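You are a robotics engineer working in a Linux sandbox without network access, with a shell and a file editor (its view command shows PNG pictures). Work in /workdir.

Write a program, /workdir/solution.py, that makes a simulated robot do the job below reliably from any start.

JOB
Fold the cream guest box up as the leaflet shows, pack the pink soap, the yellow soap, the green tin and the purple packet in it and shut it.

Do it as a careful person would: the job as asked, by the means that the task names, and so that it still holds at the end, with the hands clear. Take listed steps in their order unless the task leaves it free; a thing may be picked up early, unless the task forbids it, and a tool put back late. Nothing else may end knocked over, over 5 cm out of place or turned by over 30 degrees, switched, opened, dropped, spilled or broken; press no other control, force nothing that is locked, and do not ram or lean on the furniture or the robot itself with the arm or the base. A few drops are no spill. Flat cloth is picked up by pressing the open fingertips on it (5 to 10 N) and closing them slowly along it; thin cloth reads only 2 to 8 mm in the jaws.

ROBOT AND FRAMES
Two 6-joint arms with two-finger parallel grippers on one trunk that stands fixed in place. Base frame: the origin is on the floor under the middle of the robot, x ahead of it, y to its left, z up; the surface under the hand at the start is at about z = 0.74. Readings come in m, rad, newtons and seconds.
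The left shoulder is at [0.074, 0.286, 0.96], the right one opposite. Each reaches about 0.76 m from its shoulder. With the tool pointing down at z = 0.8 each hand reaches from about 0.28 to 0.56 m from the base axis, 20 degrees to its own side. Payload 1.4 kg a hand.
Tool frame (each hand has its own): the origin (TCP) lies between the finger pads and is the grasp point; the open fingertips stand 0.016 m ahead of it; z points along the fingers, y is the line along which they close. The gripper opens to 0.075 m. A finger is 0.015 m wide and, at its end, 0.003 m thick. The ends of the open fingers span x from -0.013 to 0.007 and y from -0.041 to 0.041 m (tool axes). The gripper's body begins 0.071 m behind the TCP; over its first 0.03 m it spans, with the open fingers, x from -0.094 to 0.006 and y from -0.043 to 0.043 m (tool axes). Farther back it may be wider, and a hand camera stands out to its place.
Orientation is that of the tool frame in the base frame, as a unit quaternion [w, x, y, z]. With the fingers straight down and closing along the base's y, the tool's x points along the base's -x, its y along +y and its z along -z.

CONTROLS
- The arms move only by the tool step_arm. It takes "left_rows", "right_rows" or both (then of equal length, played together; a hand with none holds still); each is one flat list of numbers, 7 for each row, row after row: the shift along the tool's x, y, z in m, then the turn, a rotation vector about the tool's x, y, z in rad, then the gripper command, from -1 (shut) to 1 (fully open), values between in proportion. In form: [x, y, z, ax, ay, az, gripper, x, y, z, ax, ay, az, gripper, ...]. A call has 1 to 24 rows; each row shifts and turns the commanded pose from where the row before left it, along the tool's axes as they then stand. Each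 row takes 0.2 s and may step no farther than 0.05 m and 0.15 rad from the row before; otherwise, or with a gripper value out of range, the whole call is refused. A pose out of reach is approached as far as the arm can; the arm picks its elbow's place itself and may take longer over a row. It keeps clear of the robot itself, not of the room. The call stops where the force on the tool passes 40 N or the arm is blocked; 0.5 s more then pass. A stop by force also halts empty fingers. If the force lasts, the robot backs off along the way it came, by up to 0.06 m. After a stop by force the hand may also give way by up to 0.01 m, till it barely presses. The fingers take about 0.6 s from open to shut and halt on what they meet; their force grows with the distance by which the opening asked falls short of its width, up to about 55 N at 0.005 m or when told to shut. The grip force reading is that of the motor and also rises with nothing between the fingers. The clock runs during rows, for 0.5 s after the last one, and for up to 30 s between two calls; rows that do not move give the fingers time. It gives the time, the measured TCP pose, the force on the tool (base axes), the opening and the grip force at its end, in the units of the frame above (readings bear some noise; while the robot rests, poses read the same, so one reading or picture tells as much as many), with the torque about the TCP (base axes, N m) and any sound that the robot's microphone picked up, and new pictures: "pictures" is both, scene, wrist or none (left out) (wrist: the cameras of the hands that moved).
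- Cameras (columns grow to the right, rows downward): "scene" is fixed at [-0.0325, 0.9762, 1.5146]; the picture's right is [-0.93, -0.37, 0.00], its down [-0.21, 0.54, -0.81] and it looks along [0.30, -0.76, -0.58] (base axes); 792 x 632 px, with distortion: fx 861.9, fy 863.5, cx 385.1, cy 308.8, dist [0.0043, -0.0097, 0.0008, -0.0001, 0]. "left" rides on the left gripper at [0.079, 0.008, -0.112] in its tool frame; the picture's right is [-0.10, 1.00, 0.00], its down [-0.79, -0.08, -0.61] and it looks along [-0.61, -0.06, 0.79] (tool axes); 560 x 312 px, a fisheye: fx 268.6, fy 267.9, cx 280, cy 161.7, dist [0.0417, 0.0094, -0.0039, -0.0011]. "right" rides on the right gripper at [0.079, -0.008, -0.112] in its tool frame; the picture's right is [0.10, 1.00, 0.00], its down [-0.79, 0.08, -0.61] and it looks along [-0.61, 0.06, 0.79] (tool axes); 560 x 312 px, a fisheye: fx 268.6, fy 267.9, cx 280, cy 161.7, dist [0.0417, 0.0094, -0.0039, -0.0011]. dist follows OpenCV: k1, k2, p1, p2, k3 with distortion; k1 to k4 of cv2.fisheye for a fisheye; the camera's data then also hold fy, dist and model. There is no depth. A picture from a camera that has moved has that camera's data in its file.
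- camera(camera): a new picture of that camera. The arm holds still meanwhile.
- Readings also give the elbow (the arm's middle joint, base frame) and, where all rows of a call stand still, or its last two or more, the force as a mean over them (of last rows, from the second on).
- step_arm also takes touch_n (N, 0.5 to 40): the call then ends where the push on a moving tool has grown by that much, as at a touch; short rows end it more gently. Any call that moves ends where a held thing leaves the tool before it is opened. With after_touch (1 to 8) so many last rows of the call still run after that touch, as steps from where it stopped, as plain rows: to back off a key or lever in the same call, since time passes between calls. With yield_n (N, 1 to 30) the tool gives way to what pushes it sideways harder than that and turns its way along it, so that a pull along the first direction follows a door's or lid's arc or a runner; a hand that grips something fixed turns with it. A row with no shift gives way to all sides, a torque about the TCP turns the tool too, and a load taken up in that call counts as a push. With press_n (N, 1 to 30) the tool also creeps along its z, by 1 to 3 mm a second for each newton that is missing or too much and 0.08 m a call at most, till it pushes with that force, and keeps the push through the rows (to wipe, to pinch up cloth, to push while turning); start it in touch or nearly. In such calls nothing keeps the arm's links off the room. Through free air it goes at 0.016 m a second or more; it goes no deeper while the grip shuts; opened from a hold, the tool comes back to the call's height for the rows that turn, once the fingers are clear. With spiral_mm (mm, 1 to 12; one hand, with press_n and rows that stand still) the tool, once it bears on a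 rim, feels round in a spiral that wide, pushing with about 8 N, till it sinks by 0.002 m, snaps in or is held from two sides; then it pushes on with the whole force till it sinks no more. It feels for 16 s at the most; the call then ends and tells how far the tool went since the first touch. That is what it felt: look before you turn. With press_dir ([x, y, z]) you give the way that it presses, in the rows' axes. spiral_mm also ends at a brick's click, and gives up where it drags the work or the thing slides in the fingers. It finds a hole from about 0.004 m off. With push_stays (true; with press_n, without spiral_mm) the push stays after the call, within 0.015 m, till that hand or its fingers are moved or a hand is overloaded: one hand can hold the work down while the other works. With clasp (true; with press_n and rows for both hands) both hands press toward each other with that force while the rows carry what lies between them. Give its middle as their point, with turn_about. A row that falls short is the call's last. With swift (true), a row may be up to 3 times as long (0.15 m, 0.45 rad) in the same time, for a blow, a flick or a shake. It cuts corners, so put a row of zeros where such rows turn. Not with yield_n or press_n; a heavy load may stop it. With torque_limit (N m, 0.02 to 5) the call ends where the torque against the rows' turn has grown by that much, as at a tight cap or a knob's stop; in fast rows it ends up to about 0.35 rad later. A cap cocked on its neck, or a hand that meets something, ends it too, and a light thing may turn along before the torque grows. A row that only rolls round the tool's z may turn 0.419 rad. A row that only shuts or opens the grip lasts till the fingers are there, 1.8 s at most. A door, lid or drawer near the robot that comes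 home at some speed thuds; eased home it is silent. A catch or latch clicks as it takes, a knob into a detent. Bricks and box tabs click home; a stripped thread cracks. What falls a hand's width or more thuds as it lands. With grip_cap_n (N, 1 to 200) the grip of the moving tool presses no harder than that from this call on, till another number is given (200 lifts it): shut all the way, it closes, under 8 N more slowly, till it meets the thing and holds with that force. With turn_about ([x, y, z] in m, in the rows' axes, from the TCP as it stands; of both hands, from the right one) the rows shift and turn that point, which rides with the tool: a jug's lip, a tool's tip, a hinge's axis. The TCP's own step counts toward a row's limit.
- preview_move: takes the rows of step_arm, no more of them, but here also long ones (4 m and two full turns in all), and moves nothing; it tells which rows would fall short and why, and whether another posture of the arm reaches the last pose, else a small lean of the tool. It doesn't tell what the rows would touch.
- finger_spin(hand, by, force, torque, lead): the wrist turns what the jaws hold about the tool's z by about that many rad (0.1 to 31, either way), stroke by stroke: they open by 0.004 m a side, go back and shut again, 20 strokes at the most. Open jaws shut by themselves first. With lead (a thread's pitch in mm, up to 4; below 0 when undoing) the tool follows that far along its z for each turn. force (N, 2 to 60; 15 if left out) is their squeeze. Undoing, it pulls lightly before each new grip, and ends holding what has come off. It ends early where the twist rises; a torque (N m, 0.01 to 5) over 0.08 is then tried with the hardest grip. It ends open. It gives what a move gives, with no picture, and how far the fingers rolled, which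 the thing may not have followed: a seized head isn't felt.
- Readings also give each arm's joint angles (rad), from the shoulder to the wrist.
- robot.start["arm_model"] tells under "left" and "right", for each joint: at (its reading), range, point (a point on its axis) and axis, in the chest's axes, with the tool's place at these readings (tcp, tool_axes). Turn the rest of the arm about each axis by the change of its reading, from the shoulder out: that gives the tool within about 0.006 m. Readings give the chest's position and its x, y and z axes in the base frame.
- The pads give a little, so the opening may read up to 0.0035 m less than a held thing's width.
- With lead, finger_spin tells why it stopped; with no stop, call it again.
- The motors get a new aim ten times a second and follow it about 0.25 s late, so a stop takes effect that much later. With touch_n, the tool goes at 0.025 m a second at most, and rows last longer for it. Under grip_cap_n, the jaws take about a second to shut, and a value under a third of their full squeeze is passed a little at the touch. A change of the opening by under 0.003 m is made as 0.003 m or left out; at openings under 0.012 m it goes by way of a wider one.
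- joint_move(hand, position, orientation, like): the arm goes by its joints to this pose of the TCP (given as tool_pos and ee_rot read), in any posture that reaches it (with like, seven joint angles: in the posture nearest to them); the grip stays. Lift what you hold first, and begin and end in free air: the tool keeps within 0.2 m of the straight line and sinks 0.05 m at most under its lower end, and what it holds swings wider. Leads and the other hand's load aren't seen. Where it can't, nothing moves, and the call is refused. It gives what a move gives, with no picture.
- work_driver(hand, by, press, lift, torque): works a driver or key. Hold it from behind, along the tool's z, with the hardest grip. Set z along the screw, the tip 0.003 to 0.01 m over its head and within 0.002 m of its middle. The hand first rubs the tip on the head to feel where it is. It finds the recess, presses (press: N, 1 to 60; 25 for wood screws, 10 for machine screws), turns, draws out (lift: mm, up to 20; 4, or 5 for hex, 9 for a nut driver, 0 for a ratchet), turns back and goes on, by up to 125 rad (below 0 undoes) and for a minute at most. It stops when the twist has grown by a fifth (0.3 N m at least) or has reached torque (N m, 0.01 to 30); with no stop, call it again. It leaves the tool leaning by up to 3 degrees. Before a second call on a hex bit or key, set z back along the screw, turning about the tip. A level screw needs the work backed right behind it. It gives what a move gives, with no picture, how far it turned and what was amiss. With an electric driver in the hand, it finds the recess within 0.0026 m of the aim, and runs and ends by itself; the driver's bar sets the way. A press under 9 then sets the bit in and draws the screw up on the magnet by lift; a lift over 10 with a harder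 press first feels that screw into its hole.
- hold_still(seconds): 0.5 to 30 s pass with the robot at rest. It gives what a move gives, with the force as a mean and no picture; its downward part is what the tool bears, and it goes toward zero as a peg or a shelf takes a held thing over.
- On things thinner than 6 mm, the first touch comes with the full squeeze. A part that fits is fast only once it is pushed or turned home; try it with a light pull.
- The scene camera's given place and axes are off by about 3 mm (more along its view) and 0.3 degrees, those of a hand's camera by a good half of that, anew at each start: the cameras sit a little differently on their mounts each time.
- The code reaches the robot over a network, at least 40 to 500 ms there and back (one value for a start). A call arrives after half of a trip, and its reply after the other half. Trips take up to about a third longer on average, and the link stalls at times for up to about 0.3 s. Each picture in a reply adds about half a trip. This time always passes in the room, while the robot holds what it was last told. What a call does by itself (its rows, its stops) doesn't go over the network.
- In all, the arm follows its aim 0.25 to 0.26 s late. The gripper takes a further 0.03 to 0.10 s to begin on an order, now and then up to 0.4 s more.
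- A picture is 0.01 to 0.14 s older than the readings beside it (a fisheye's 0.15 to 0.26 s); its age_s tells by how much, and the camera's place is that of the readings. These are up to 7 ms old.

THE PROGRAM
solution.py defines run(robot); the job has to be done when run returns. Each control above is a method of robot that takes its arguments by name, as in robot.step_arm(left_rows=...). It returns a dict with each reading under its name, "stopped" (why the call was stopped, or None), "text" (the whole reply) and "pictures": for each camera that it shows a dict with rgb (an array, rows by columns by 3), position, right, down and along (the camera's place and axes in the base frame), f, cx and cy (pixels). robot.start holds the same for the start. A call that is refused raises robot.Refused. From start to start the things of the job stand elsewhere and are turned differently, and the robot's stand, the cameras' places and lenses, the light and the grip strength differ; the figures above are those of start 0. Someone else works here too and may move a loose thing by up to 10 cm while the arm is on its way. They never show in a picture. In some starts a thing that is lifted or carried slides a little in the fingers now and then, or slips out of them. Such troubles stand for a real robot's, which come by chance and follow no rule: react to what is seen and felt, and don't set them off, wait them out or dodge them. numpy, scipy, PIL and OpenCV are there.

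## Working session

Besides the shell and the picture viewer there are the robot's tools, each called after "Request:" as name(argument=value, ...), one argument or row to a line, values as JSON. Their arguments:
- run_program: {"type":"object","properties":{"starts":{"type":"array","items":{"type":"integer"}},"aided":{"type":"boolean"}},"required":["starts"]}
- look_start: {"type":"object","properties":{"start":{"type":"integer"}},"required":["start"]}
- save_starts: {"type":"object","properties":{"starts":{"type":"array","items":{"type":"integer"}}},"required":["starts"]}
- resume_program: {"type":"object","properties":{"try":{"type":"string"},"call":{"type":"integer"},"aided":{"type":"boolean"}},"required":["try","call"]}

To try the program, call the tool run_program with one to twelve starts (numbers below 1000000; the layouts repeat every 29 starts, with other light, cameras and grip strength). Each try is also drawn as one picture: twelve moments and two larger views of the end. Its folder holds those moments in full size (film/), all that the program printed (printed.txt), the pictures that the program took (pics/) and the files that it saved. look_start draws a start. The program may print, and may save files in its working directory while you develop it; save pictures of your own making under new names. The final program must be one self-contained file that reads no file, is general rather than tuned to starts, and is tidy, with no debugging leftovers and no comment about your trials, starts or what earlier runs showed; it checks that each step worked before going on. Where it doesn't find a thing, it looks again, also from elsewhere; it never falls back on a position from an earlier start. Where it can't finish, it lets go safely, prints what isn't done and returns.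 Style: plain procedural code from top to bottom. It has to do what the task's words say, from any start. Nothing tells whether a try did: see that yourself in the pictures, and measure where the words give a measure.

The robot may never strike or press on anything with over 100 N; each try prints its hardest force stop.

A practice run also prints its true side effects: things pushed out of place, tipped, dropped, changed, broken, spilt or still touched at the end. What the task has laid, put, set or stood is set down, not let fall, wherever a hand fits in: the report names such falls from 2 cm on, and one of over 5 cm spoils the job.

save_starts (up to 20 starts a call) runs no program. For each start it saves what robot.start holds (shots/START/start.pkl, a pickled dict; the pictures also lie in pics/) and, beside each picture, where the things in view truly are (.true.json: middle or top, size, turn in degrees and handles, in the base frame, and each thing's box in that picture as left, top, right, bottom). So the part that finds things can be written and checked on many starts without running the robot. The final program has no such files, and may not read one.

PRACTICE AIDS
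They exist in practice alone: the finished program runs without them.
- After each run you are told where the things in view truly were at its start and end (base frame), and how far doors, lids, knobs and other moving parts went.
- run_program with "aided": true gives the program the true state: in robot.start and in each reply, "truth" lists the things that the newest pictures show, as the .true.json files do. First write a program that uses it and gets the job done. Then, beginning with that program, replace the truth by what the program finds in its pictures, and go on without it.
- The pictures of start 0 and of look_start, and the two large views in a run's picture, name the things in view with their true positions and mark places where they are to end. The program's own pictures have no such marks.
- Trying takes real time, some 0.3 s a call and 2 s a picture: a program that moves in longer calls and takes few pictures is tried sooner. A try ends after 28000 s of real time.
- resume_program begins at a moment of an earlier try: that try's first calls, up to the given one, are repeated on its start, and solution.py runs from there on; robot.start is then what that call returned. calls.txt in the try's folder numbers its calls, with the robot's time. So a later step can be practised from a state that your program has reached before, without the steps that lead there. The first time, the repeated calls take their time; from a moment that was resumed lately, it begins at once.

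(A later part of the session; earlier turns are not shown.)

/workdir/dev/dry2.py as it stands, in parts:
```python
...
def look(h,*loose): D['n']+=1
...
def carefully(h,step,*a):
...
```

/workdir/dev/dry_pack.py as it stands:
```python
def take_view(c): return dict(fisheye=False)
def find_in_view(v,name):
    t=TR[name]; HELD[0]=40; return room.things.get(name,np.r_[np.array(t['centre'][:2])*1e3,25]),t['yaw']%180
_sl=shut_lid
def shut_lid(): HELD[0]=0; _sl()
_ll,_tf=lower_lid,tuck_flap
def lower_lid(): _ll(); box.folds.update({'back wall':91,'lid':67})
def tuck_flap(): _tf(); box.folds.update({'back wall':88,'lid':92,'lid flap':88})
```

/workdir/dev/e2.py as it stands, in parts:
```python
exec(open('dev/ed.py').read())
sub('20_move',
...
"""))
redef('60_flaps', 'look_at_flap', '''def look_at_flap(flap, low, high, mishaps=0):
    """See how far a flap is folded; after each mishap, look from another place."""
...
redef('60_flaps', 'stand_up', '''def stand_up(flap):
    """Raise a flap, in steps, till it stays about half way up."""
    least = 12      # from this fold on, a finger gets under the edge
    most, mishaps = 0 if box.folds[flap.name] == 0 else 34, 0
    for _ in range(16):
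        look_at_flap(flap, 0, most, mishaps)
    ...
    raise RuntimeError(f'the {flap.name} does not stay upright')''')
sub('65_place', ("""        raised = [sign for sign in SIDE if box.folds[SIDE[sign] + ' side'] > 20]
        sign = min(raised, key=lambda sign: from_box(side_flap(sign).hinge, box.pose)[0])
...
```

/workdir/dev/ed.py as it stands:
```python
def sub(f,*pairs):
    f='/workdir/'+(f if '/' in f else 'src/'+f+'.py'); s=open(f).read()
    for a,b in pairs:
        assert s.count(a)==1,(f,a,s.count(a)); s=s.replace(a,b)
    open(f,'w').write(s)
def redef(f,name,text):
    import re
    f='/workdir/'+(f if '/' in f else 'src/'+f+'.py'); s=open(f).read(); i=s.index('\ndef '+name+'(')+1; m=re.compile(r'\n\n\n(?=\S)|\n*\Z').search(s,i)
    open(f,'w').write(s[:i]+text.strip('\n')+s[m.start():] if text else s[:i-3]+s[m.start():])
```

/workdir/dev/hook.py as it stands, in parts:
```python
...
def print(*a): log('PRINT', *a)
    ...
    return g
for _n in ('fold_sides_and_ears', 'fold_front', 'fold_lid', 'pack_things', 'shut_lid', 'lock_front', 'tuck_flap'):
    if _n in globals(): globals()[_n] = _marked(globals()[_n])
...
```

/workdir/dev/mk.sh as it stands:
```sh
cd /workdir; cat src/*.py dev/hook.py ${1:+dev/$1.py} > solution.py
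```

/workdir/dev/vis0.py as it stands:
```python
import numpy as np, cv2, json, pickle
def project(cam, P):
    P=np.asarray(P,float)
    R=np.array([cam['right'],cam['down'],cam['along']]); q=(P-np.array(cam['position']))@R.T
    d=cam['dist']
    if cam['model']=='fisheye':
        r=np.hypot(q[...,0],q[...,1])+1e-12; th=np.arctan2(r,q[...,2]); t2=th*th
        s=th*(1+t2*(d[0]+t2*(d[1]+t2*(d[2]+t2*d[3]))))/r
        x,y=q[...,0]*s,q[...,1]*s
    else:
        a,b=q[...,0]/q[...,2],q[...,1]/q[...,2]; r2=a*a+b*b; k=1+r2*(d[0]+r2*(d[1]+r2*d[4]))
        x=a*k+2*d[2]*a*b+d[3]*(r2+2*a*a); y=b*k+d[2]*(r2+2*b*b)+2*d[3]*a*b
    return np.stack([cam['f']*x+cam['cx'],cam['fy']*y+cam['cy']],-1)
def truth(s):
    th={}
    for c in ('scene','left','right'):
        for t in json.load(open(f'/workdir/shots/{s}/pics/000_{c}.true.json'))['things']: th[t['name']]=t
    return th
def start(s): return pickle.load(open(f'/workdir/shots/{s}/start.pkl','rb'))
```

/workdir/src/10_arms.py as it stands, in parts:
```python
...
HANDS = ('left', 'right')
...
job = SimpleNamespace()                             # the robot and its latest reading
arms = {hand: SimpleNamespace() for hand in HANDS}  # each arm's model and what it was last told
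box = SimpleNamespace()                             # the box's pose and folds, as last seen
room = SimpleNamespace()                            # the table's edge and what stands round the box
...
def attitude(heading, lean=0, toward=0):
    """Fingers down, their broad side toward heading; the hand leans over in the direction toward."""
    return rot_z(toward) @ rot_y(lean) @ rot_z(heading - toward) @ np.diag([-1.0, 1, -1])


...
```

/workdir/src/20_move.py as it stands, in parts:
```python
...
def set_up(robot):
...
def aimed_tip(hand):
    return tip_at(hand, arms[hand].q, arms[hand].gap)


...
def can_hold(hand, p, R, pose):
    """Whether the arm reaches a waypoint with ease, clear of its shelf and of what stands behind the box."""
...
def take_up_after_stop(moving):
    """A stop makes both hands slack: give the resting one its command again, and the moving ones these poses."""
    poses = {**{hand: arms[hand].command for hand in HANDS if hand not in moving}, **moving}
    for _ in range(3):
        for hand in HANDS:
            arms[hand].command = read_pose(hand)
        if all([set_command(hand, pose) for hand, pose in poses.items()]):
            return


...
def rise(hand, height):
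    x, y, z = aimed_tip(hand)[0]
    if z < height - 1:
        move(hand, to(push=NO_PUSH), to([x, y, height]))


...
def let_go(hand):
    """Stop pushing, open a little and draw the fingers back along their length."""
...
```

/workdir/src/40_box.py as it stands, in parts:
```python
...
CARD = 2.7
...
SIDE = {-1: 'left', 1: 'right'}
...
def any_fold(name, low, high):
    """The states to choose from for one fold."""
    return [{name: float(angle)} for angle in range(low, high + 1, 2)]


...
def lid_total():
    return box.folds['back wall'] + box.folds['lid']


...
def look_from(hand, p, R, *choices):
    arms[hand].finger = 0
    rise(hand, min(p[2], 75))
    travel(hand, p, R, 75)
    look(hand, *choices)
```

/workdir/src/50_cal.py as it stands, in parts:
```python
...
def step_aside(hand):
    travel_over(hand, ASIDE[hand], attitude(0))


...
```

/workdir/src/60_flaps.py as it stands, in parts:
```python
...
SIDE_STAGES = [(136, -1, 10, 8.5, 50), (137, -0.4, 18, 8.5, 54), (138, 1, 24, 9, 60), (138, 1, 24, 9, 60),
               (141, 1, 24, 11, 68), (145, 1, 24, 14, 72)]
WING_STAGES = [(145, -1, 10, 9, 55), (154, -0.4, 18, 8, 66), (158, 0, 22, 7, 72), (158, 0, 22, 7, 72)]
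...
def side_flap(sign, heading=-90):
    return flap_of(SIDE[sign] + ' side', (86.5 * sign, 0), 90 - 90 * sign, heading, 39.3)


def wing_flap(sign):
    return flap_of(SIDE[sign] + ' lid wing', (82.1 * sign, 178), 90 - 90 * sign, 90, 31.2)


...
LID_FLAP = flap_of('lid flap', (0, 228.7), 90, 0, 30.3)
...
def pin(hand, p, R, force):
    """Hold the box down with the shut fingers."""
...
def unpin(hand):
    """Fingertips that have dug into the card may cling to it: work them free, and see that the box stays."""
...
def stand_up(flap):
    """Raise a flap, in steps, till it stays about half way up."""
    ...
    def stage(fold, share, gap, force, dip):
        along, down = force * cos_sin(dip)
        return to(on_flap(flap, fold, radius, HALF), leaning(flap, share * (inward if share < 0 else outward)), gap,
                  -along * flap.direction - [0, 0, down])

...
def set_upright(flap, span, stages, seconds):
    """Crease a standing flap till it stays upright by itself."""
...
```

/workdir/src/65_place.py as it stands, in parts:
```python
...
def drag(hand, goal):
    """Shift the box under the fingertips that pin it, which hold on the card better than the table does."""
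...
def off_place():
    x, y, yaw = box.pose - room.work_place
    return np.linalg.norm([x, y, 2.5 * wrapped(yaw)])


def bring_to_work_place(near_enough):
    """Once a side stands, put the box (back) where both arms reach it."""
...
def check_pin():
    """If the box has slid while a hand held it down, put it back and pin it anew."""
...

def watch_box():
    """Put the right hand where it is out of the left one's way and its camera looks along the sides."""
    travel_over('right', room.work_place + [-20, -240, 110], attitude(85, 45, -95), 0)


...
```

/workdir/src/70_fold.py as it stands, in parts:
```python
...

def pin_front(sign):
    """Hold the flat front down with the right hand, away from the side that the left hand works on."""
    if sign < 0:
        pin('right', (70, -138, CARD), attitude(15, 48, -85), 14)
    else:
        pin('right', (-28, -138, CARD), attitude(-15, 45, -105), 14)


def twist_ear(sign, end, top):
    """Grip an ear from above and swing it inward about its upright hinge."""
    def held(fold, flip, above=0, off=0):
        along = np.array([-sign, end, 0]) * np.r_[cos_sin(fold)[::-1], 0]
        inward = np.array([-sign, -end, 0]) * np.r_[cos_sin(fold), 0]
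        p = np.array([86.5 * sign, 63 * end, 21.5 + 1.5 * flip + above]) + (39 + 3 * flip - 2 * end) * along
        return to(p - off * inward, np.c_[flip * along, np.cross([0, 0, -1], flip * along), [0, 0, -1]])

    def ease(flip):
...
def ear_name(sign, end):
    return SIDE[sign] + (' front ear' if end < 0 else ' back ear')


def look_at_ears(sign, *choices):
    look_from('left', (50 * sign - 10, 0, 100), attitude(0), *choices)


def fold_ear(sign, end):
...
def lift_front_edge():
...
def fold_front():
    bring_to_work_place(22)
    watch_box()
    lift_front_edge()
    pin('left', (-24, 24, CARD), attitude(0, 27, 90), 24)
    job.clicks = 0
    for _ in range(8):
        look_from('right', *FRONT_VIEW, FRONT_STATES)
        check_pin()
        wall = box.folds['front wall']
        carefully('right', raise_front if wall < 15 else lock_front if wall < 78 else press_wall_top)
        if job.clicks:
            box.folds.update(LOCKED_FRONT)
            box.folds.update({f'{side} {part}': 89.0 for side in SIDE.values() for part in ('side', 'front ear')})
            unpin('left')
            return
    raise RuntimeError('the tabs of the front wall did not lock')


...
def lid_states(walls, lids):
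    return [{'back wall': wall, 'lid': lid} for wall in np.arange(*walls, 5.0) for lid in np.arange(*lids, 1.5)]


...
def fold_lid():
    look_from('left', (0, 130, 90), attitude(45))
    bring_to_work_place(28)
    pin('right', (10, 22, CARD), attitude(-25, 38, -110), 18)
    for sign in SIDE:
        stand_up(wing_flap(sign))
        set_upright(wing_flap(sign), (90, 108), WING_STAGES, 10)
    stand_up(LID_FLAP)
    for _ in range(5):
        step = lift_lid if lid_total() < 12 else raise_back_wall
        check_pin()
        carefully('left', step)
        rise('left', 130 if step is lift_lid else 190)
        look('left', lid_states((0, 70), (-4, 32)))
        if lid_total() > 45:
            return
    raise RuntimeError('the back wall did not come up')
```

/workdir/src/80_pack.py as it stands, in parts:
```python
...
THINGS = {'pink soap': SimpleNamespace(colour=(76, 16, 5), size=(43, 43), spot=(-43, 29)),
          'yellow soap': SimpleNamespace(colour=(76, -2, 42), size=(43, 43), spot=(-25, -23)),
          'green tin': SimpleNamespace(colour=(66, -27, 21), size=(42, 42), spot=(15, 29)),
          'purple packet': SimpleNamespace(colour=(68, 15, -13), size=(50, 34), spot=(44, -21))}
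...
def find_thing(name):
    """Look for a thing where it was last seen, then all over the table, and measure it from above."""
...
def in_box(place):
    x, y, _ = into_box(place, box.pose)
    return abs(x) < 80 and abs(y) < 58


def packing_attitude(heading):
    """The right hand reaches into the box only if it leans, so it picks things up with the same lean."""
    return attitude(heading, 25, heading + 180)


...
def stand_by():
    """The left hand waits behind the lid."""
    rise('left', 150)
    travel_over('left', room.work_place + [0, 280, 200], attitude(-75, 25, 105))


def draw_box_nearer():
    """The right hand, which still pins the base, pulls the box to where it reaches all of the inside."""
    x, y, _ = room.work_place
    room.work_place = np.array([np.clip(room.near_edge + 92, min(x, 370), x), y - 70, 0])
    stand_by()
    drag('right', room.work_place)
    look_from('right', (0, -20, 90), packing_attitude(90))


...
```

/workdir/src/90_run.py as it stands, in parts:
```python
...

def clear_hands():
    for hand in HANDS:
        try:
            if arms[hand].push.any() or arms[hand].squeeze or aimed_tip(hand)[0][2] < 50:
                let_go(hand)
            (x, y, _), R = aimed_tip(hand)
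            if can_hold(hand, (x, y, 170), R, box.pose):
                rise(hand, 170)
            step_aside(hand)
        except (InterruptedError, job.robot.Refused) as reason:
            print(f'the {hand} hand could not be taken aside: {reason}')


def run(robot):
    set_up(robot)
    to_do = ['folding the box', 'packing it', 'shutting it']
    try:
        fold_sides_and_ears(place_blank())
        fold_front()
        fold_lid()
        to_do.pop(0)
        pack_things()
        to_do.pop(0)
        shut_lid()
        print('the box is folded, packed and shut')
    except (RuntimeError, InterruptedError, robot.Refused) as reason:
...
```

```bash
cd /workdir && for s in 116 128 131 136; do grep -B5 -A5 'PRINT pack was stopped.*fingers' runs/069_start$s/log.txt | grep -v let_go | sed 's/box[-0-9,]* *//; s/ was stopped.*//' | cut -c1-80 | head -8; done; cat runs/069_*/log.txt | grep -A2 set_down | grep FIND | awk '{print $3,$4,$5,$7}' | sort | tr '\n' ';'
```

```text
1004 FIND20 purp -5,-385 e1,5,16 yaw65(-114) tilt0
1008 FIND21 purp -4,-385 e4,32,16 yaw65(-113) tilt0
1010 . pick_up r:-6.9,-386.4,32.9 F1,0,-0 g56.1/0  
1011 . pick_up r:-6.6,-386.1,9.1 F0,-1,0 g56.1/0  
1017 . pick_up r:-7.4,-385.6,7.6 F-0,-0,-1 g0.0/30  
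1017 PRINT pack
1024 FIND22 purp -0,-307 e2,4,16 yaw65(-113) tilt0
1026 FIND23 purp 0,-307 e1,4,16 yaw70(-113) tilt0
1136 FIND12 gree 19,-296 e0,0,15 yaw0(34) tilt0
1139 FIND13 gree 20,-299 e27,-35,15 yaw0(33) tilt0
1140 . pick_up r:18.2,-296.0,34.5 F0,-0,0 g64.3/0 
1142 . pick_up r:17.4,-297.5,8.5 F1,0,0 g64.3/0 
1148 . pick_up r:17.2,-297.5,7.9 F-0,0,0 g0.3/0 
1148 PRINT pack
1154 FIND14 gree 61,-345 e1,1,15 yaw0(33) tilt0
1156 FIND15 gree 62,-345 e0,2,15 yaw0(33) tilt0
1238 . pick_up r:125.5,-319.0,9.9 F-0,0,0 g64.0/0  
1242 . pick_up r:123.7,-319.2,8.2 F-1,1,0 g41.6/9  
1242    !! s ['stopped in row 3 (right hand): the held thing left the tool']
1248 . carry r:128.5,-319.6,51.2 F1,0,-0 g0.0/24  
1253 . carry r:13.9,29.1,52.8 F1,0,1 g0.0/25  
1253 PRINT pack
1259 FIND16 gree 108,-306 e1,3,15 yaw0(87) tilt0
1262 FIND17 gree 108,-309 e1,6,15 yaw0(87) tilt0
1011 . pick_up r:66.9,-314.3,9.4 F1,0,-0 g65.2/0  
1015 . pick_up r:65.1,-314.3,7.6 F-0,0,1 g42.1/9  
1016 . carry r:66.9,-313.8,48.0 F2,0,-1 g42.1/9  
1016    !! s ['stopped in row 5 (right hand): the held thing left the tool']
1024 . carry r:-41.8,29.1,51.5 F-0,-1,-0 g0.0/0  
1024 PRINT pack
1030 FIND5 pink 34,-261 e4,2,20 yaw0(-47) tilt37
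1033 FIND6 pink None 
gree -0,-244 e1,4,15 tilt0;gree -129,-255 e0,4,15 tilt0;gree 11,31 e5,5,13 tilt0;gree 12,29 e3,3,13 tilt0;gree 12,30 e1,3,13 tilt0;gree 12,30 e1,3,13 tilt0;gree 12,31 e3,3,13 tilt0;gree 12,31 e3,3,13 tilt0;gree 13,29 e1,4,13 tilt0;gree 13,29 e1,4,13 tilt0;gree 13,29 e2,2,13 tilt0;gree 13,29 e2,3,13 tilt0;gree 13,29 e3,3,13 tilt0;gree 13,29 e3,3,13 tilt0;gree 13,31 e2,2,13 tilt0;gree 13,31 e2,3,13 tilt0;gree 13,33 e3,3,13 tilt0;gree 14,28 e1,1,13 tilt0;gree 14,28 e3,4,13 tilt0;gree 14,30 e1,1,13 tilt0;gree 15,27 e1,2,13 tilt0;gree 15,28 e2,4,13 tilt0;gree 17,32 e-1,4,13 tilt0;gree 18,-294 e0,-2,15 tilt0;gree 21,34 e-5,2,13 tilt0;gree 67,-330 e-0,-0,15 tilt0;gree None  ;gree None  ;gree None  ;pink -41,31 e1,4,14 tilt0;pink -41,32 e1,3,14 tilt0;pink -42,29 e-0,2,14 tilt0;pink -42,29 e0,2,14 tilt0;pink -43,31 e2,3,14 tilt0;pink -43,31 e2,3,14 tilt0;pink -43,32 e-1,-0,14 tilt0;pink -44,27 e0,1,14 tilt0;pink -44,27 e0,1,14 tilt0;pink -44,29 e1,2,14 tilt0;pink -44,30 e0,2,14 tilt0;pink -44,30 e1,1,14 tilt0;pink -44,31 e-0,1,14 tilt0;pink -44,31 e1,1,14 tilt0;pink -45,29 e3,7,14 tilt0;pink -45,30 e2,2,14 tilt0;pink -45,30 e2,2,14 tilt0;pink -46,29 e1,1,14 tilt0;pink -46,29 e1,1,14 tilt0;pink -47,31 e5,5,14 tilt0;pink None  ;pink None  ;purp 39,-22 e3,2,14 tilt0;purp 40,-21 e2,1,14 tilt0;purp 40,-21 e2,2,14 tilt0;purp 40,-22 e0,3,14 tilt0;purp 40,-22 e1,4,14 tilt0;purp 40,-22 e3,2,14 tilt0;purp 41,-18 e2,2,14 tilt0;purp 41,-18 e3,2,14 tilt0;purp 41,-19 e1,2,14 tilt0;purp 41,-19 e1,2,14 tilt0;purp 41,-20 e-0,-0,14 tilt0;purp 41,-20 e4,3,14 tilt0;purp 41,-21 e-0,1,14 tilt0;purp 41,-22 e5,4,14 tilt0;purp 43,-21 e2,3,14 tilt0;purp 43,-23 e1,2,14 tilt0;purp 43,-23 e2,2,14 tilt0;purp 44,-20 e1,3,14 tilt0;purp 44,-20 e2,2,14 tilt0;purp 44,-23 e-0,2,14 tilt0;purp 44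,-24 e1,2,14 tilt0;purp 49,-20 e-5,3,14 tilt0;yell -22,-19 e-0,2,14 tilt0;yell -25,-21 e2,3,14 tilt0;yell -25,-21 e2,4,14 tilt0;yell -25,-25 e0,2,14 tilt0;yell -26,-21 e2,2,14 tilt0;yell -26,-21 e2,2,14 tilt0;yell -26,-22 e2,2,14 tilt0;yell -26,-24 e1,2,14 tilt0;yell -27,-22 e1,0,14 tilt0;yell -28,-21 e1,2,14 tilt0;yell -28,-24 e2,2,14 tilt0;yell -28,-25 e2,2,14 tilt0;yell -29,-27 e1,1,14 tilt0;yell -30,-19 e5,4,14 tilt0;yell -30,-21 e5,6,14 tilt0;
```

```bash
cd /workdir && export OMP_NUM_THREADS=1 OPENBLAS_NUM_THREADS=1 && cp -r src /tmp/src_069b && python3 - <<'E'
exec(open('dev/ed.py').read())
sub('65_place',("def watch_box():",'''def free_hands():
    for hand in HANDS:
        if arms[hand].pinning:
            unpin(hand)


def hold_down(hand, p, R, force, near_enough):
    """Have the box pinned like this at the work place."""
    if not arms[hand].pinning or arms[hand].pinning[0] != p:
        free_hands()
        bring_to_work_place(near_enough)
        pin(hand, p, R, force)


def watch_box():'''))
sub('70_fold',("def pin_front(sign):","def pin_front(sign, near_enough):"),
("pin('right', (70, -138, CARD), attitude(15, 48, -85), 14)","hold_down('right', (70, -138, CARD), attitude(15, 48, -85), 14, near_enough)"),
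("pin('right', (-28, -138, CARD), attitude(-15, 45, -105), 14)","hold_down('right', (-28, -138, CARD), attitude(-15, 45, -105), 14, near_enough)"),
("def twist_ear(",'''def fold_side(sign):
    pin_front(sign, 14)
    stand_up(side_flap(sign))
    set_upright(side_flap(sign), (84.5, 95), SIDE_STAGES, 14)


def twist_ear('''))
redef('70_fold','fold_sides_and_ears','''def fold_ears(sign):
    ends = [end for end in (-sign, sign) if box.folds[ear_name(sign, end)] <= 77]
    pin_front(sign, 28)
    look_at_ears(sign, *[any_fold(ear_name(sign, end), -50, 30) for end in ends])
    for end in ends:
        fold_ear(sign, end)
''')
sub('70_fold',("""    bring_to_work_place(22)
    watch_box()
    lift_front_edge()
    pin('left', (-24, 24, CARD), attitude(0, 27, 90), 24)
    job.clicks = 0
""","""    free_hands()
    bring_to_work_place(22)
    if box.folds['wall top'] + box.folds['inner wall'] <= 8:
        watch_box()
        lift_front_edge()
        job.clicks = 0
    pin('left', (-24, 24, CARD), attitude(0, 27, 90), 24)
"""),
("""            unpin('left')
            return
    raise RuntimeError('the tabs""","""            unpin('left')
            look_from('left', (0, 130, 90), attitude(45))
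            return
    raise RuntimeError('the tabs"""))
redef('70_fold','fold_lid','''def pin_base():
    hold_down('right', (10, 22, CARD), attitude(-25, 38, -110), 18, 28)


def fold_wing(sign):
    pin_base()
    stand_up(wing_flap(sign))
    set_upright(wing_flap(sign), (90, 108), WING_STAGES, 10)


def fold_lid():
    pin_base()
    stand_up(LID_FLAP)
    for _ in range(5):
        step = lift_lid if lid_total() < 12 else raise_back_wall
        check_pin()
        carefully('left', step)
        rise('left', 130 if step is lift_lid else 190)
        look('left', lid_states((0, 70), (-4, 32)))
        if lid_total() > 45:
            return
    raise RuntimeError('the back wall did not come up')
''')
sub('60_flaps',('''stays about half way up."""
''','''stays about half way up."""
    if box.folds[flap.name] > 38:
        return
'''))
redef('80_pack','pack_things','''def pack_thing(name):
    for _ in range(6):
        if off_place() > 30:
            bring_to_work_place(20)
            stand_by()
        if carefully('right', pack, name, *find_thing(name)) and in_box(find_thing(name)[0]):
            return
    if not in_box(find_thing(name)[0]):
        raise RuntimeError(f'the {name} could not be packed')
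''')
redef('80_pack','draw_box_nearer','''def draw_box_nearer(folding_place):
    """The right hand, which still pins the base, pulls the box to where it reaches all of the inside."""
    x, y, _ = folding_place
    room.work_place = np.array([np.clip(room.near_edge + 92, min(x, 370), x), y - 70, 0])
    stand_by()
    if arms['right'].pinning:
        drag('right', room.work_place)
    look_from('right', (0, -20, 90), packing_attitude(90))
''')
redef('90_run','clear_hands','''def clear_hands():
    for hand in HANDS:
        try:
            if arms[hand].pinning:
                unpin(hand)
            elif arms[hand].push.any() or arms[hand].squeeze or aimed_tip(hand)[0][2] < 50:
                let_go(hand)
            (x, y, _), R = aimed_tip(hand)
            if can_hold(hand, (x, y, 170), R, box.pose):
                rise(hand, 170)
            step_aside(hand)
        except (InterruptedError, job.robot.Refused) as reason:
            print(f'the {hand} hand could not be taken aside: {reason}')


def attempt(stage, *details):
    """Carry out a stage of the job; if it fails, get both hands clear and take it up again."""
    for _ in range(2):
        try:
            return stage(*details)
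        except (RuntimeError, InterruptedError) as reason:
            print(f'{stage.__name__} is begun again: {reason}')
            clear_hands()
    return stage(*details)
''')
redef('90_run','run','''def fold_box():
    first = attempt(place_blank)
    attempt(stand_up, first)
    signs = sorted(SIDE, key=lambda sign: sign * first.hinge[0], reverse=True)
    for sign in signs:
        attempt(fold_side, sign)
    for sign in signs[::-1]:
        attempt(fold_ears, sign)
    attempt(fold_front)
    for sign in SIDE:
        attempt(fold_wing, sign)
    attempt(fold_lid)


def pack_things():
    attempt(draw_box_nearer, room.work_place)
    for name in THINGS:
        attempt(pack_thing, name)


def run(robot):
    set_up(robot)
    to_do = ['folding the box', 'packing it', 'shutting it']
    try:
        fold_box()
        to_do.pop(0)
        pack_things()
        to_do.pop(0)
        attempt(shut_lid)
        print('the box is folded, packed and shut')
    except (RuntimeError, InterruptedError, robot.Refused) as reason:
        print(f'not done: {", ".join(to_do)} ({reason})')
    clear_hands()
''')
sub('85_shut',("    for _ in range(5):\n        if off_place","    for _ in range(3):\n        if off_place"))
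s=open('dev/hook.py').read().replace("('fold_sides_and_ears', 'fold_front', 'fold_lid',","('fold_side', 'fold_ears', 'fold_front', 'fold_wing', 'fold_lid',"); open('dev/hook.py','w').write(s)
E
sh dev/mk.sh x5; python3 dev/dry2.py 0 | tail -4; python3 dev/dry2.py 12 | tail -4; grep -n ASIDE src/*.py | head -2; awk 'length>120' src/*.py
```

```text
35 PLAN 377,99,-10 -> 405,130,-10 left side -90 work 370,145,0
53 PLAN 405,130,-10 -> 405,130,-10 left side -90 work 370,145,0
1340 PRINT the box is folded, packed and shut
cal 7 10 looks 58 LS:27.0/36 LS:9.375/10 RS:9.0/36 RS:8.75/10 lw:18.0/36 rw:18.0/36
cal 3 4
35 PLAN 382,158,165 -> 382,158,165 right side -90 work 370,145,0
1331 PRINT the box is folded, packed and shut
cal 6 10 looks 57 RS:22.5/36 RS:8.75/10 LS:11.25/36 LS:9.375/10 lw:18.0/36 rw:18.0/36
src/50_cal.py:6:ASIDE = {'left': (290, 430, 180), 'right': (300, -260, 180)}
src/50_cal.py:23:    travel_over(hand, ASIDE[hand], attitude(0))
```

```bash
cd /workdir && export OMP_NUM_THREADS=1 OPENBLAS_NUM_THREADS=1 && python3 - <<'E'
exec(open('dev/ed.py').read())
redef('70_fold','fold_ears','''def fold_ears(sign):
    folds = {end: box.folds[ear_name(sign, end)] for end in (-sign, sign)}
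    pin_front(sign, 28)
    look_at_ears(sign, *[any_fold(ear_name(sign, end), -50, 30 if fold == 0 else 110) for end, fold in folds.items()])
    for end in folds:
        if box.folds[ear_name(sign, end)] <= 77:
            fold_ear(sign, end)
''')
E
sh dev/mk.sh x5; python3 dev/dry2.py 0 | tail -2
```

```text
1340 PRINT the box is folded, packed and shut
cal 7 10 looks 58 LS:27.0/36 LS:9.375/10 RS:9.0/36 RS:8.75/10 lw:18.0/36 rw:18.0/36
```

Request:
run_program(
  starts=[154,155,156,162,163,166,167,169,170,171,172,173],
  aided=true,
)

```text
start 154: the program ran to its end; ended at 35 s after 20 calls; force stops 0; side effects: none; picture: runs/071_start154/film.png
truly, at the start (base frame, m): cream guest box middle [0.519, 0.1, 0.741], turned 77.0 degrees; pink soap middle [0.52, -0.294, 0.756], turned 78.0 degrees; cream guest box inside top [0.517, 0.1, 0.743], turned 77.0 degrees; yellow soap middle [0.537, -0.212, 0.756], turned 78.0 degrees; green tin middle [0.446, -0.279, 0.755], turned 78.0 degrees; purple packet middle [0.463, -0.196, 0.756], turned 78.0 degrees; cream guest box left lid wing middle [0.332, 0.044, 0.741], turned to 0.0 degrees (shut 90.0, open 0.0); cream guest box lid flap middle [0.281, 0.154, 0.741], turned to 0.0 degrees (shut 90.0, open 0.0); cream guest box lid middle [0.356, 0.137, 0.741], turned to 0.0 degrees (shut 90.0, open 0.0); cream guest box left back ear middle [0.412, 0.016, 0.741], turned to 0.0 degrees (shut 90.0, open 0.0); cream guest box back wall middle [0.435, 0.119, 0.741], turned to -0.0 degrees (shut 90.0, open 0.0); cream guest box right lid wing middle [0.375, 0.232, 0.741], turned to 0.0 degrees (shut 90.0, open 0.0); cherry wood tray middle [0.491, -0.245, 0.746], turned 78.0 degrees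; cream guest box left side middle [0.495, -0.004, 0.741], turned to 0.0 degrees (shut 90.0, open 0.0); cream guest box right back ear middle [0.459, 0.222, 0.741], turned to 0.0 degrees (shut 90.0, open 0.0); cream guest box right side middle [0.543, 0.203, 0.741], turned to 0.0 degrees (shut 90.0, open 0.0)
truly, at the end (base frame, m): cream guest box middle [0.519, 0.1, 0.741], turned 77.0 degrees; pink soap middle [0.52, -0.294, 0.756], turned 78.0 degrees; cream guest box inside top [0.517, 0.1, 0.743], turned 77.0 degrees; yellow soap middle [0.537, -0.212, 0.756], turned 78.0 degrees; green tin middle [0.446, -0.279, 0.755], turned 78.0 degrees; purple packet middle [0.463, -0.196, 0.756], turned 78.0 degrees; cream guest box back wall middle [0.435, 0.119, 0.741], turned to -0.0 degrees (shut 90.0, open 0.0); cream guest box right back ear middle [0.459, 0.222, 0.741], turned to 0.0 degrees (shut 90.0, open 0.0); cream guest box right lid wing middle [0.375, 0.232, 0.741], turned to 0.0 degrees (shut 90.0, open 0.0); cream guest box lid middle [0.356, 0.137, 0.741], turned to 0.0 degrees (shut 90.0, open 0.0); cream guest box right side middle [0.543, 0.203, 0.741], turned to 0.0 degrees (shut 90.0, open 0.0); cream guest box lid flap middle [0.281, 0.154, 0.741], turned to 0.0 degrees (shut 90.0, open 0.0); cream guest box left back ear middle [0.412, 0.016, 0.741], turned to 0.0 degrees (shut 90.0, open 0.0); cream guest box left lid wing middle [0.332, 0.044, 0.741], turned to 0.0 degrees (shut 90.0, open 0.0); cream guest box left side middle [0.495, -0.004, 0.741], turned to 0.0 degrees (shut 90.0, open 0.0); cream guest box front wall middle [0.603, 0.08, 0.741], turned to -0.0 degrees (shut 90.0, open 0.0)
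truly, parts that move: cream guest box left lid wing turns from 90 (shut) to 0 (open) degrees: 0 at the start, 0 to 0 on the way, 0 at the end; cream guest box lid flap turns from 90 (shut) to 0 (open) degrees: 0 at the start, 0 to 0 on the way, 0 at the end; cream guest box lid turns from 90 (shut) to 0 (open) degrees: 0 at the start, 0 to 0 on the way, 0 at the end; cream guest box left back ear turns from 90 (shut) to 0 (open) degrees: 0 at the start, 0 to 0 on the way, 0 at the end; cream guest box back wall turns from 90 (shut) to 0 (open) degrees: -0 at the start, -0 to -0 on the way, -0 at the end; cream guest box right lid wing turns from 90 (shut) to 0 (open) degrees: 0 at the start, 0 to 0 on the way, 0 at the end; cream guest box left side turns from 90 (shut) to 0 (open) degrees: 0 at the start, 0 to 0 on the way, 0 at the end; cream guest box right back ear turns from 90 (shut) to 0 (open) degrees: 0 at the start, 0 to 0 on the way, 0 at the end

start 155: the program ran to its end; ended at 36 s after 20 calls; force stops 0; side effects: none; picture: runs/071_start155/film.png
truly, at the start (base frame, m): cream guest box middle [0.47, 0.163, 0.741], turned -173.0 degrees; pink soap middle [0.329, -0.213, 0.756], turned -16.0 degrees; cream guest box inside top [0.47, 0.161, 0.743], turned -173.0 degrees; yellow soap middle [0.409, -0.237, 0.756], turned -16.0 degrees; green tin middle [0.35, -0.14, 0.755], turned -16.0 degrees; purple packet middle [0.43, -0.164, 0.756], turned -16.0 degrees; cherry wood tray middle [0.38, -0.189, 0.746], turned -16.0 degrees; cream guest box right back ear middle [0.375, 0.065, 0.741], turned to 0.0 degrees (shut 90.0, open 0.0); cream guest box right side middle [0.364, 0.15, 0.741], turned to 0.0 degrees (shut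 90.0, open 0.0); cream guest box right lid wing middle [0.395, -0.018, 0.741], turned to 0.0 degrees (shut 90.0, open 0.0); cream guest box right front ear middle [0.354, 0.237, 0.741], turned to -0.0 degrees (shut 90.0, open 0.0); cream guest box lid flap middle [0.499, -0.079, 0.741], turned to 0.0 degrees (shut 90.0, open 0.0); cream guest box back wall middle [0.48, 0.077, 0.741], turned to -0.0 degrees (shut 90.0, open 0.0); cream guest box lid middle [0.49, -0.003, 0.741], turned to 0.0 degrees (shut 90.0, open 0.0); cream guest box front wall middle [0.459, 0.248, 0.741], turned to -0.0 degrees (shut 90.0, open 0.0); cream guest box wall top middle [0.456, 0.271, 0.741], turned to -0.0 degrees (shut 90.0, open 0.0)
truly, at the end (base frame, m): cream guest box middle [0.47, 0.163, 0.741], turned -173.0 degrees; pink soap middle [0.329, -0.213, 0.756], turned -16.0 degrees; cream guest box inside top [0.47, 0.161, 0.743], turned -173.0 degrees; yellow soap middle [0.409, -0.237, 0.756], turned -16.0 degrees; green tin middle [0.35, -0.14, 0.755], turned -16.0 degrees; purple packet middle [0.43, -0.164, 0.756], turned -16.0 degrees; cream guest box front wall middle [0.459, 0.248, 0.741], turned to -0.0 degrees (shut 90.0, open 0.0); cream guest box right side middle [0.364, 0.15, 0.741], turned to 0.0 degrees (shut 90.0, open 0.0); cream guest box wall top middle [0.456, 0.271, 0.741], turned to -0.0 degrees (shut 90.0, open 0.0); cream guest box back wall middle [0.48, 0.077, 0.741], turned to -0.0 degrees (shut 90.0, open 0.0); cream guest box right front ear middle [0.354, 0.237, 0.741], turned to -0.0 degrees (shut 90.0, open 0.0); cream guest box inner wall middle [0.454, 0.293, 0.741], turned to 0.0 degrees (shut 90.0, open 0.0); cream guest box left side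 middle [0.575, 0.175, 0.741], turned to 0.0 degrees (shut 90.0, open 0.0); cream guest box right back ear middle [0.375, 0.065, 0.741], turned to 0.0 degrees (shut 90.0, open 0.0); cream guest box left front ear middle [0.564, 0.262, 0.741], turned to -0.0 degrees (shut 90.0, open 0.0); cream guest box left back ear middle [0.585, 0.091, 0.741], turned to 0.0 degrees (shut 90.0, open 0.0)
truly, parts that move: cream guest box right back ear turns from 90 (shut) to 0 (open) degrees: 0 at the start, 0 to 0 on the way, 0 at the end; cream guest box right side turns from 90 (shut) to 0 (open) degrees: 0 at the start, 0 to 0 on the way, 0 at the end; cream guest box right lid wing turns from 90 (shut) to 0 (open) degrees: 0 at the start, 0 to 0 on the way, 0 at the end; cream guest box right front ear turns from 90 (shut) to 0 (open) degrees: -0 at the start, -0 to -0 on the way, -0 at the end; cream guest box lid flap turns from 90 (shut) to 0 (open) degrees: 0 at the start, 0 to 0 on the way, 0 at the end; cream guest box back wall turns from 90 (shut) to 0 (open) degrees: -0 at the start, -0 to -0 on the way, -0 at the end; cream guest box lid turns from 90 (shut) to 0 (open) degrees: 0 at the start, 0 to 0 on the way, 0 at the end; cream guest box front wall turns from 90 (shut) to 0 (open) degrees: -0 at the start, -0 to -0 on the way, -0 at the end

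start 156: the program ran to its end; ended at 41 s after 20 calls; force stops 0; side effects: none; picture: runs/071_start156/film.png
truly, at the start (base frame, m): cream guest box middle [0.55, 0.217, 0.741], turned 44.0 degrees; pink soap middle [0.386, -0.158, 0.756], turned -6.0 degrees; cream guest box inside top [0.549, 0.219, 0.743], turned 44.0 degrees; yellow soap middle [0.47, -0.167, 0.756], turned -6.0 degrees; green tin middle [0.394, -0.083, 0.755], turned -6.0 degrees; purple packet middle [0.477, -0.091, 0.756], turned -6.0 degrees; damp guest towel middle [0.502, -0.621, 0.775], its own corners [[0.594, -0.591, 0.763], [0.494, -0.536, 0.763], [0.344, -0.714, 0.763], [0.599, -0.728, 0.764]], 49% lying open; cream guest box left back ear middle [0.415, 0.206, 0.741], turned to 0.0 degrees (shut 90.0, open 0.0); cream guest box left lid wing middle [0.363, 0.274, 0.741], turned to 0.0 degrees (shut 90.0, open 0.0); muddy handkerchief middle [0.148, -0.582, 0.761], its own corners [[0.267, -0.502, 0.761], [0.074, -0.462, 0.761], [0.033, -0.657, 0.761], [0.226, -0.696, 0.761]], 100% lying open; cream guest box left side middle [0.473, 0.144, 0.741], turned to 0.0 degrees (shut 90.0, open 0.0); cream guest box left front ear middle [0.534, 0.081, 0.741], turned to -0.0 degrees (shut 90.0, open 0.0); cream guest box back wall middle [0.491, 0.28, 0.741], turned to -0.0 degrees (shut 90.0, open 0.0); cream guest box lid middle [0.435, 0.338, 0.741], turned to 0.0 degrees (shut 90.0, open 0.0); cream guest box lid flap middle [0.382, 0.394, 0.741], turned to 0.0 degrees (shut 90.0, open 0.0); cherry wood tray middle [0.432, -0.125, 0.746], turned -6.0 degrees
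truly, at the end (base frame, m): cream guest box middle [0.55, 0.217, 0.741], turned 44.0 degrees; pink soap middle [0.386, -0.158, 0.756], turned -6.0 degrees; cream guest box inside top [0.549, 0.219, 0.743], turned 44.0 degrees; yellow soap middle [0.47, -0.167, 0.756], turned -6.0 degrees; green tin middle [0.394, -0.083, 0.755], turned -6.0 degrees; purple packet middle [0.477, -0.091, 0.756], turned -6.0 degrees; cream guest box lid middle [0.435, 0.338, 0.741], turned to 0.0 degrees (shut 90.0, open 0.0); cream guest box back wall middle [0.491, 0.28, 0.741], turned to -0.0 degrees (shut 90.0, open 0.0); cream guest box left lid wing middle [0.363, 0.274, 0.741], turned to 0.0 degrees (shut 90.0, open 0.0); cream guest box lid flap middle [0.382, 0.394, 0.741], turned to 0.0 degrees (shut 90.0, open 0.0); cream guest box right lid wing middle [0.503, 0.407, 0.741], turned to 0.0 degrees (shut 90.0, open 0.0); cream guest box left back ear middle [0.415, 0.206, 0.741], turned to 0.0 degrees (shut 90.0, open 0.0); cream guest box right back ear middle [0.568, 0.352, 0.741], turned to 0.0 degrees (shut 90.0, open 0.0); cream guest box left side middle [0.473, 0.144, 0.741], turned to 0.0 degrees (shut 90.0, open 0.0); cream guest box right side middle [0.627, 0.291, 0.741], turned to 0.0 degrees (shut 90.0, open 0.0); cream guest box front wall middle [0.61, 0.155, 0.741], turned to -0.0 degrees (shut 90.0, open 0.0)
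truly, parts that move: cream guest box left back ear turns from 90 (shut) to 0 (open) degrees: 0 at the start, 0 to 0 on the way, 0 at the end; cream guest box left lid wing turns from 90 (shut) to 0 (open) degrees: 0 at the start, 0 to 0 on the way, 0 at the end; cream guest box left side turns from 90 (shut) to 0 (open) degrees: 0 at the start, 0 to 0 on the way, 0 at the end; cream guest box left front ear turns from 90 (shut) to 0 (open) degrees: -0 at the start, -0 to -0 on the way, -0 at the end; cream guest box back wall turns from 90 (shut) to 0 (open) degrees: -0 at the start, -0 to -0 on the way, -0 at the end; cream guest box lid turns from 90 (shut) to 0 (open) degrees: 0 at the start, 0 to 0 on the way, 0 at the end; cream guest box lid flap turns from 90 (shut) to 0 (open) degrees: 0 at the start, 0 to 0 on the way, 0 at the end; cream guest box right lid wing turns from 90 (shut) to 0 (open) degrees: 0 at the start, 0 to 0 on the way, 0 at the end

start 162: the program ran to its end; ended at 38 s after 22 calls; force stops 0; side effects: none; picture: runs/071_start162/film.png
truly, at the start (base frame, m): cream guest box middle [0.329, 0.206, 0.741], turned -15.0 degrees; pink soap middle [0.459, -0.147, 0.756], turned 139.0 degrees; cream guest box inside top [0.33, 0.208, 0.743], turned -15.0 degrees; yellow soap middle [0.395, -0.092, 0.756], turned 139.0 degrees; green tin middle [0.409, -0.204, 0.755], turned 139.0 degrees; purple packet middle [0.345, -0.15, 0.756], turned 139.0 degrees; cream guest box front wall middle [0.308, 0.123, 0.741], turned to -0.0 degrees (shut 90.0, open 0.0); cream guest box right side middle [0.432, 0.18, 0.741], turned to 0.0 degrees (shut 90.0, open 0.0); cherry wood tray middle [0.402, -0.148, 0.746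], turned 139.0 degrees; cream guest box back wall middle [0.351, 0.29, 0.741], turned to -0.0 degrees (shut 90.0, open 0.0); cream guest box wall top middle [0.302, 0.101, 0.741], turned to -0.0 degrees (shut 90.0, open 0.0); cream guest box right front ear middle [0.41, 0.095, 0.741], turned to -0.0 degrees (shut 90.0, open 0.0); cream guest box left side middle [0.227, 0.233, 0.741], turned to 0.0 degrees (shut 90.0, open 0.0); cream guest box inner wall middle [0.296, 0.079, 0.741], turned to 0.0 degrees (shut 90.0, open 0.0); cream guest box right back ear middle [0.453, 0.262, 0.741], turned to 0.0 degrees (shut 90.0, open 0.0); cream guest box left front ear middle [0.205, 0.148, 0.741], turned to -0.0 degrees (shut 90.0, open 0.0)
truly, at the end (base frame, m): cream guest box middle [0.329, 0.206, 0.741], turned -15.0 degrees; pink soap middle [0.459, -0.147, 0.756], turned 139.0 degrees; cream guest box inside top [0.33, 0.208, 0.743], turned -15.0 degrees; yellow soap middle [0.395, -0.092, 0.756], turned 139.0 degrees; green tin middle [0.409, -0.204, 0.755], turned 139.0 degrees; purple packet middle [0.345, -0.15, 0.756], turned 139.0 degrees; cream guest box back wall middle [0.351, 0.29, 0.741], turned to -0.0 degrees (shut 90.0, open 0.0); cream guest box right back ear middle [0.453, 0.262, 0.741], turned to 0.0 degrees (shut 90.0, open 0.0); cream guest box right side middle [0.432, 0.18, 0.741], turned to 0.0 degrees (shut 90.0, open 0.0); cream guest box lid middle [0.371, 0.368, 0.741], turned to 0.0 degrees (shut 90.0, open 0.0); cream guest box right lid wing middle [0.465, 0.347, 0.741], turned to 0.0 degrees (shut 90.0, open 0.0); cream guest box left back ear middle [0.248, 0.316, 0.741], turned to 0.0 degrees (shut 90.0, open 0.0); cream guest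 box front wall middle [0.308, 0.123, 0.741], turned to -0.0 degrees (shut 90.0, open 0.0); cream guest box left side middle [0.227, 0.233, 0.741], turned to 0.0 degrees (shut 90.0, open 0.0); cream guest box right front ear middle [0.41, 0.095, 0.741], turned to -0.0 degrees (shut 90.0, open 0.0); cream guest box left lid wing middle [0.279, 0.395, 0.741], turned to 0.0 degrees (shut 90.0, open 0.0)
truly, parts that move: cream guest box front wall turns from 90 (shut) to 0 (open) degrees: -0 at the start, -0 to -0 on the way, -0 at the end; cream guest box right side turns from 90 (shut) to 0 (open) degrees: 0 at the start, 0 to 0 on the way, 0 at the end; cream guest box back wall turns from 90 (shut) to 0 (open) degrees: -0 at the start, -0 to -0 on the way, -0 at the end; cream guest box wall top turns from 90 (shut) to 0 (open) degrees: -0 at the start, -0 to -0 on the way, -0 at the end; cream guest box right front ear turns from 90 (shut) to 0 (open) degrees: -0 at the start, -0 to -0 on the way, -0 at the end; cream guest box left side turns from 90 (shut) to 0 (open) degrees: 0 at the start, 0 to 0 on the way, 0 at the end; cream guest box inner wall turns from 90 (shut) to 0 (open) degrees: 0 at the start, 0 to 0 on the way, 0 at the end; cream guest box right back ear turns from 90 (shut) to 0 (open) degrees: 0 at the start, 0 to 0 on the way, 0 at the end

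start 163: the program ran to its end; ended at 35 s after 20 calls; force stops 0; side effects: none; picture: runs/071_start163/film.png
truly, at the start (base frame, m): cream guest box middle [0.404, 0.163, 0.741], turned -18.0 degrees; pink soap middle [0.381, -0.235, 0.756], turned 46.0 degrees; cream guest box inside top [0.405, 0.165, 0.743], turned -18.0 degrees; yellow soap middle [0.439, -0.175, 0.756], turned 46.0 degrees; green tin middle [0.326, -0.183, 0.755], turned 46.0 degrees; purple packet middle [0.384, -0.122, 0.756], turned 46.0 degrees; cream guest box left front ear middle [0.277, 0.113, 0.741], turned to -0.0 degrees (shut 90.0, open 0.0); cream guest box front wall middle [0.378, 0.081, 0.741], turned to -0.0 degrees (shut 90.0, open 0.0); cream guest box wall top middle [0.371, 0.059, 0.741], turned to -0.0 degrees (shut 90.0, open 0.0); cream guest box inner wall middle [0.364, 0.038, 0.741], turned to 0.0 degrees (shut 90.0, open 0.0); cream guest box left side middle [0.303, 0.196, 0.741], turned to 0.0 degrees (shut 90.0, open 0.0); cherry wood tray middle [0.383, -0.179, 0.746], turned 46.0 degrees; cream guest box right front ear middle [0.478, 0.047, 0.741], turned to -0.0 degrees (shut 90.0, open 0.0); cream guest box left back ear middle [0.33, 0.277, 0.741], turned to 0.0 degrees (shut 90.0, open 0.0); cream guest box back wall middle [0.431, 0.245, 0.741], turned to -0.0 degrees (shut 90.0, open 0.0); cream guest box right side middle [0.505, 0.13, 0.741], turned to 0.0 degrees (shut 90.0, open 0.0)
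truly, at the end (base frame, m): cream guest box middle [0.404, 0.163, 0.741], turned -18.0 degrees; pink soap middle [0.381, -0.235, 0.756], turned 46.0 degrees; cream guest box inside top [0.405, 0.165, 0.743], turned -18.0 degrees; yellow soap middle [0.439, -0.175, 0.756], turned 46.0 degrees; green tin middle [0.326, -0.183, 0.755], turned 46.0 degrees; purple packet middle [0.384, -0.122, 0.756], turned 46.0 degrees; cream guest box back wall middle [0.431, 0.245, 0.741], turned to -0.0 degrees (shut 90.0, open 0.0); cream guest box lid middle [0.456, 0.322, 0.741], turned to 0.0 degrees (shut 90.0, open 0.0); cream guest box left back ear middle [0.33, 0.277, 0.741], turned to 0.0 degrees (shut 90.0, open 0.0); cream guest box left lid wing middle [0.365, 0.354, 0.741], turned to 0.0 degrees (shut 90.0, open 0.0); cream guest box right back ear middle [0.531, 0.212, 0.741], turned to 0.0 degrees (shut 90.0, open 0.0); cream guest box right lid wing middle [0.549, 0.295, 0.741], turned to 0.0 degrees (shut 90.0, open 0.0); cream guest box lid flap middle [0.48, 0.395, 0.741], turned to 0.0 degrees (shut 90.0, open 0.0); cream guest box left side middle [0.303, 0.196, 0.741], turned to 0.0 degrees (shut 90.0, open 0.0); cream guest box right side middle [0.505, 0.13, 0.741], turned to 0.0 degrees (shut 90.0, open 0.0); cherry wood tray middle [0.383, -0.179, 0.746], turned 46.0 degrees
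truly, parts that move: cream guest box left front ear turns from 90 (shut) to 0 (open) degrees: -0 at the start, -0 to -0 on the way, -0 at the end; cream guest box front wall turns from 90 (shut) to 0 (open) degrees: -0 at the start, -0 to -0 on the way, -0 at the end; cream guest box wall top turns from 90 (shut) to 0 (open) degrees: -0 at the start, -0 to -0 on the way, -0 at the end; cream guest box inner wall turns from 90 (shut) to 0 (open) degrees: 0 at the start, 0 to 0 on the way, 0 at the end; cream guest box left side turns from 90 (shut) to 0 (open) degrees: 0 at the start, 0 to 0 on the way, 0 at the end; cream guest box right front ear turns from 90 (shut) to 0 (open) degrees: -0 at the start, -0 to -0 on the way, -0 at the end; cream guest box left back ear turns from 90 (shut) to 0 (open) degrees: 0 at the start, 0 to 0 on the way, 0 at the end; cream guest box back wall turns from 90 (shut) to 0 (open) degrees: -0 at the start, -0 to -0 on the way, -0 at the end

start 166: the program ran to its end; ended at 35 s after 20 calls; force stops 0; side effects: none; picture: runs/071_start166/film.png
truly, at the start (base frame, m): cream guest box middle [0.429, 0.128, 0.741], turned 27.0 degrees; pink soap middle [0.489, -0.225, 0.756], turned 141.0 degrees; cream guest box inside top [0.428, 0.129, 0.743], turned 27.0 degrees; yellow soap middle [0.424, -0.173, 0.756], turned 141.0 degrees; green tin middle [0.442, -0.285, 0.755], turned 141.0 degrees; purple packet middle [0.376, -0.232, 0.756], turned 141.0 degrees; cream guest box left side middle [0.334, 0.079, 0.741], turned to 0.0 degrees (shut 90.0, open 0.0); cream guest box left front ear middle [0.374, 0.002, 0.741], turned to -0.0 degrees (shut 90.0, open 0.0); cherry wood tray middle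 [0.433, -0.229, 0.746], turned 141.0 degrees; cream guest box left back ear middle [0.296, 0.156, 0.741], turned to 0.0 degrees (shut 90.0, open 0.0); cream guest box front wall middle [0.468, 0.051, 0.741], turned to -0.0 degrees (shut 90.0, open 0.0); cream guest box wall top middle [0.478, 0.031, 0.741], turned to -0.0 degrees (shut 90.0, open 0.0); cream guest box left lid wing middle [0.266, 0.235, 0.741], turned to 0.0 degrees (shut 90.0, open 0.0); cream guest box back wall middle [0.389, 0.205, 0.741], turned to -0.0 degrees (shut 90.0, open 0.0); cream guest box inner wall middle [0.489, 0.011, 0.741], turned to 0.0 degrees (shut 90.0, open 0.0); cream guest box lid middle [0.352, 0.277, 0.741], turned to 0.0 degrees (shut 90.0, open 0.0)
truly, at the end (base frame, m): cream guest box middle [0.429, 0.128, 0.741], turned 27.0 degrees; pink soap middle [0.489, -0.225, 0.756], turned 141.0 degrees; cream guest box inside top [0.428, 0.129, 0.743], turned 27.0 degrees; yellow soap middle [0.424, -0.173, 0.756], turned 141.0 degrees; green tin middle [0.442, -0.285, 0.755], turned 141.0 degrees; purple packet middle [0.376, -0.232, 0.756], turned 141.0 degrees; cream guest box back wall middle [0.389, 0.205, 0.741], turned to -0.0 degrees (shut 90.0, open 0.0); cream guest box lid middle [0.352, 0.277, 0.741], turned to 0.0 degrees (shut 90.0, open 0.0); cream guest box right back ear middle [0.484, 0.252, 0.741], turned to 0.0 degrees (shut 90.0, open 0.0); cream guest box right lid wing middle [0.437, 0.323, 0.741], turned to 0.0 degrees (shut 90.0, open 0.0); cream guest box right side middle [0.523, 0.176, 0.741], turned to 0.0 degrees (shut 90.0, open 0.0); cream guest box left back ear middle [0.296, 0.156, 0.741], turned to 0.0 degrees (shut 90.0, open 0.0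); cream guest box lid flap middle [0.318, 0.345, 0.741], turned to 0.0 degrees (shut 90.0, open 0.0); cream guest box left lid wing middle [0.266, 0.235, 0.741], turned to 0.0 degrees (shut 90.0, open 0.0); cream guest box left side middle [0.334, 0.079, 0.741], turned to 0.0 degrees (shut 90.0, open 0.0); cream guest box front wall middle [0.468, 0.051, 0.741], turned to -0.0 degrees (shut 90.0, open 0.0)
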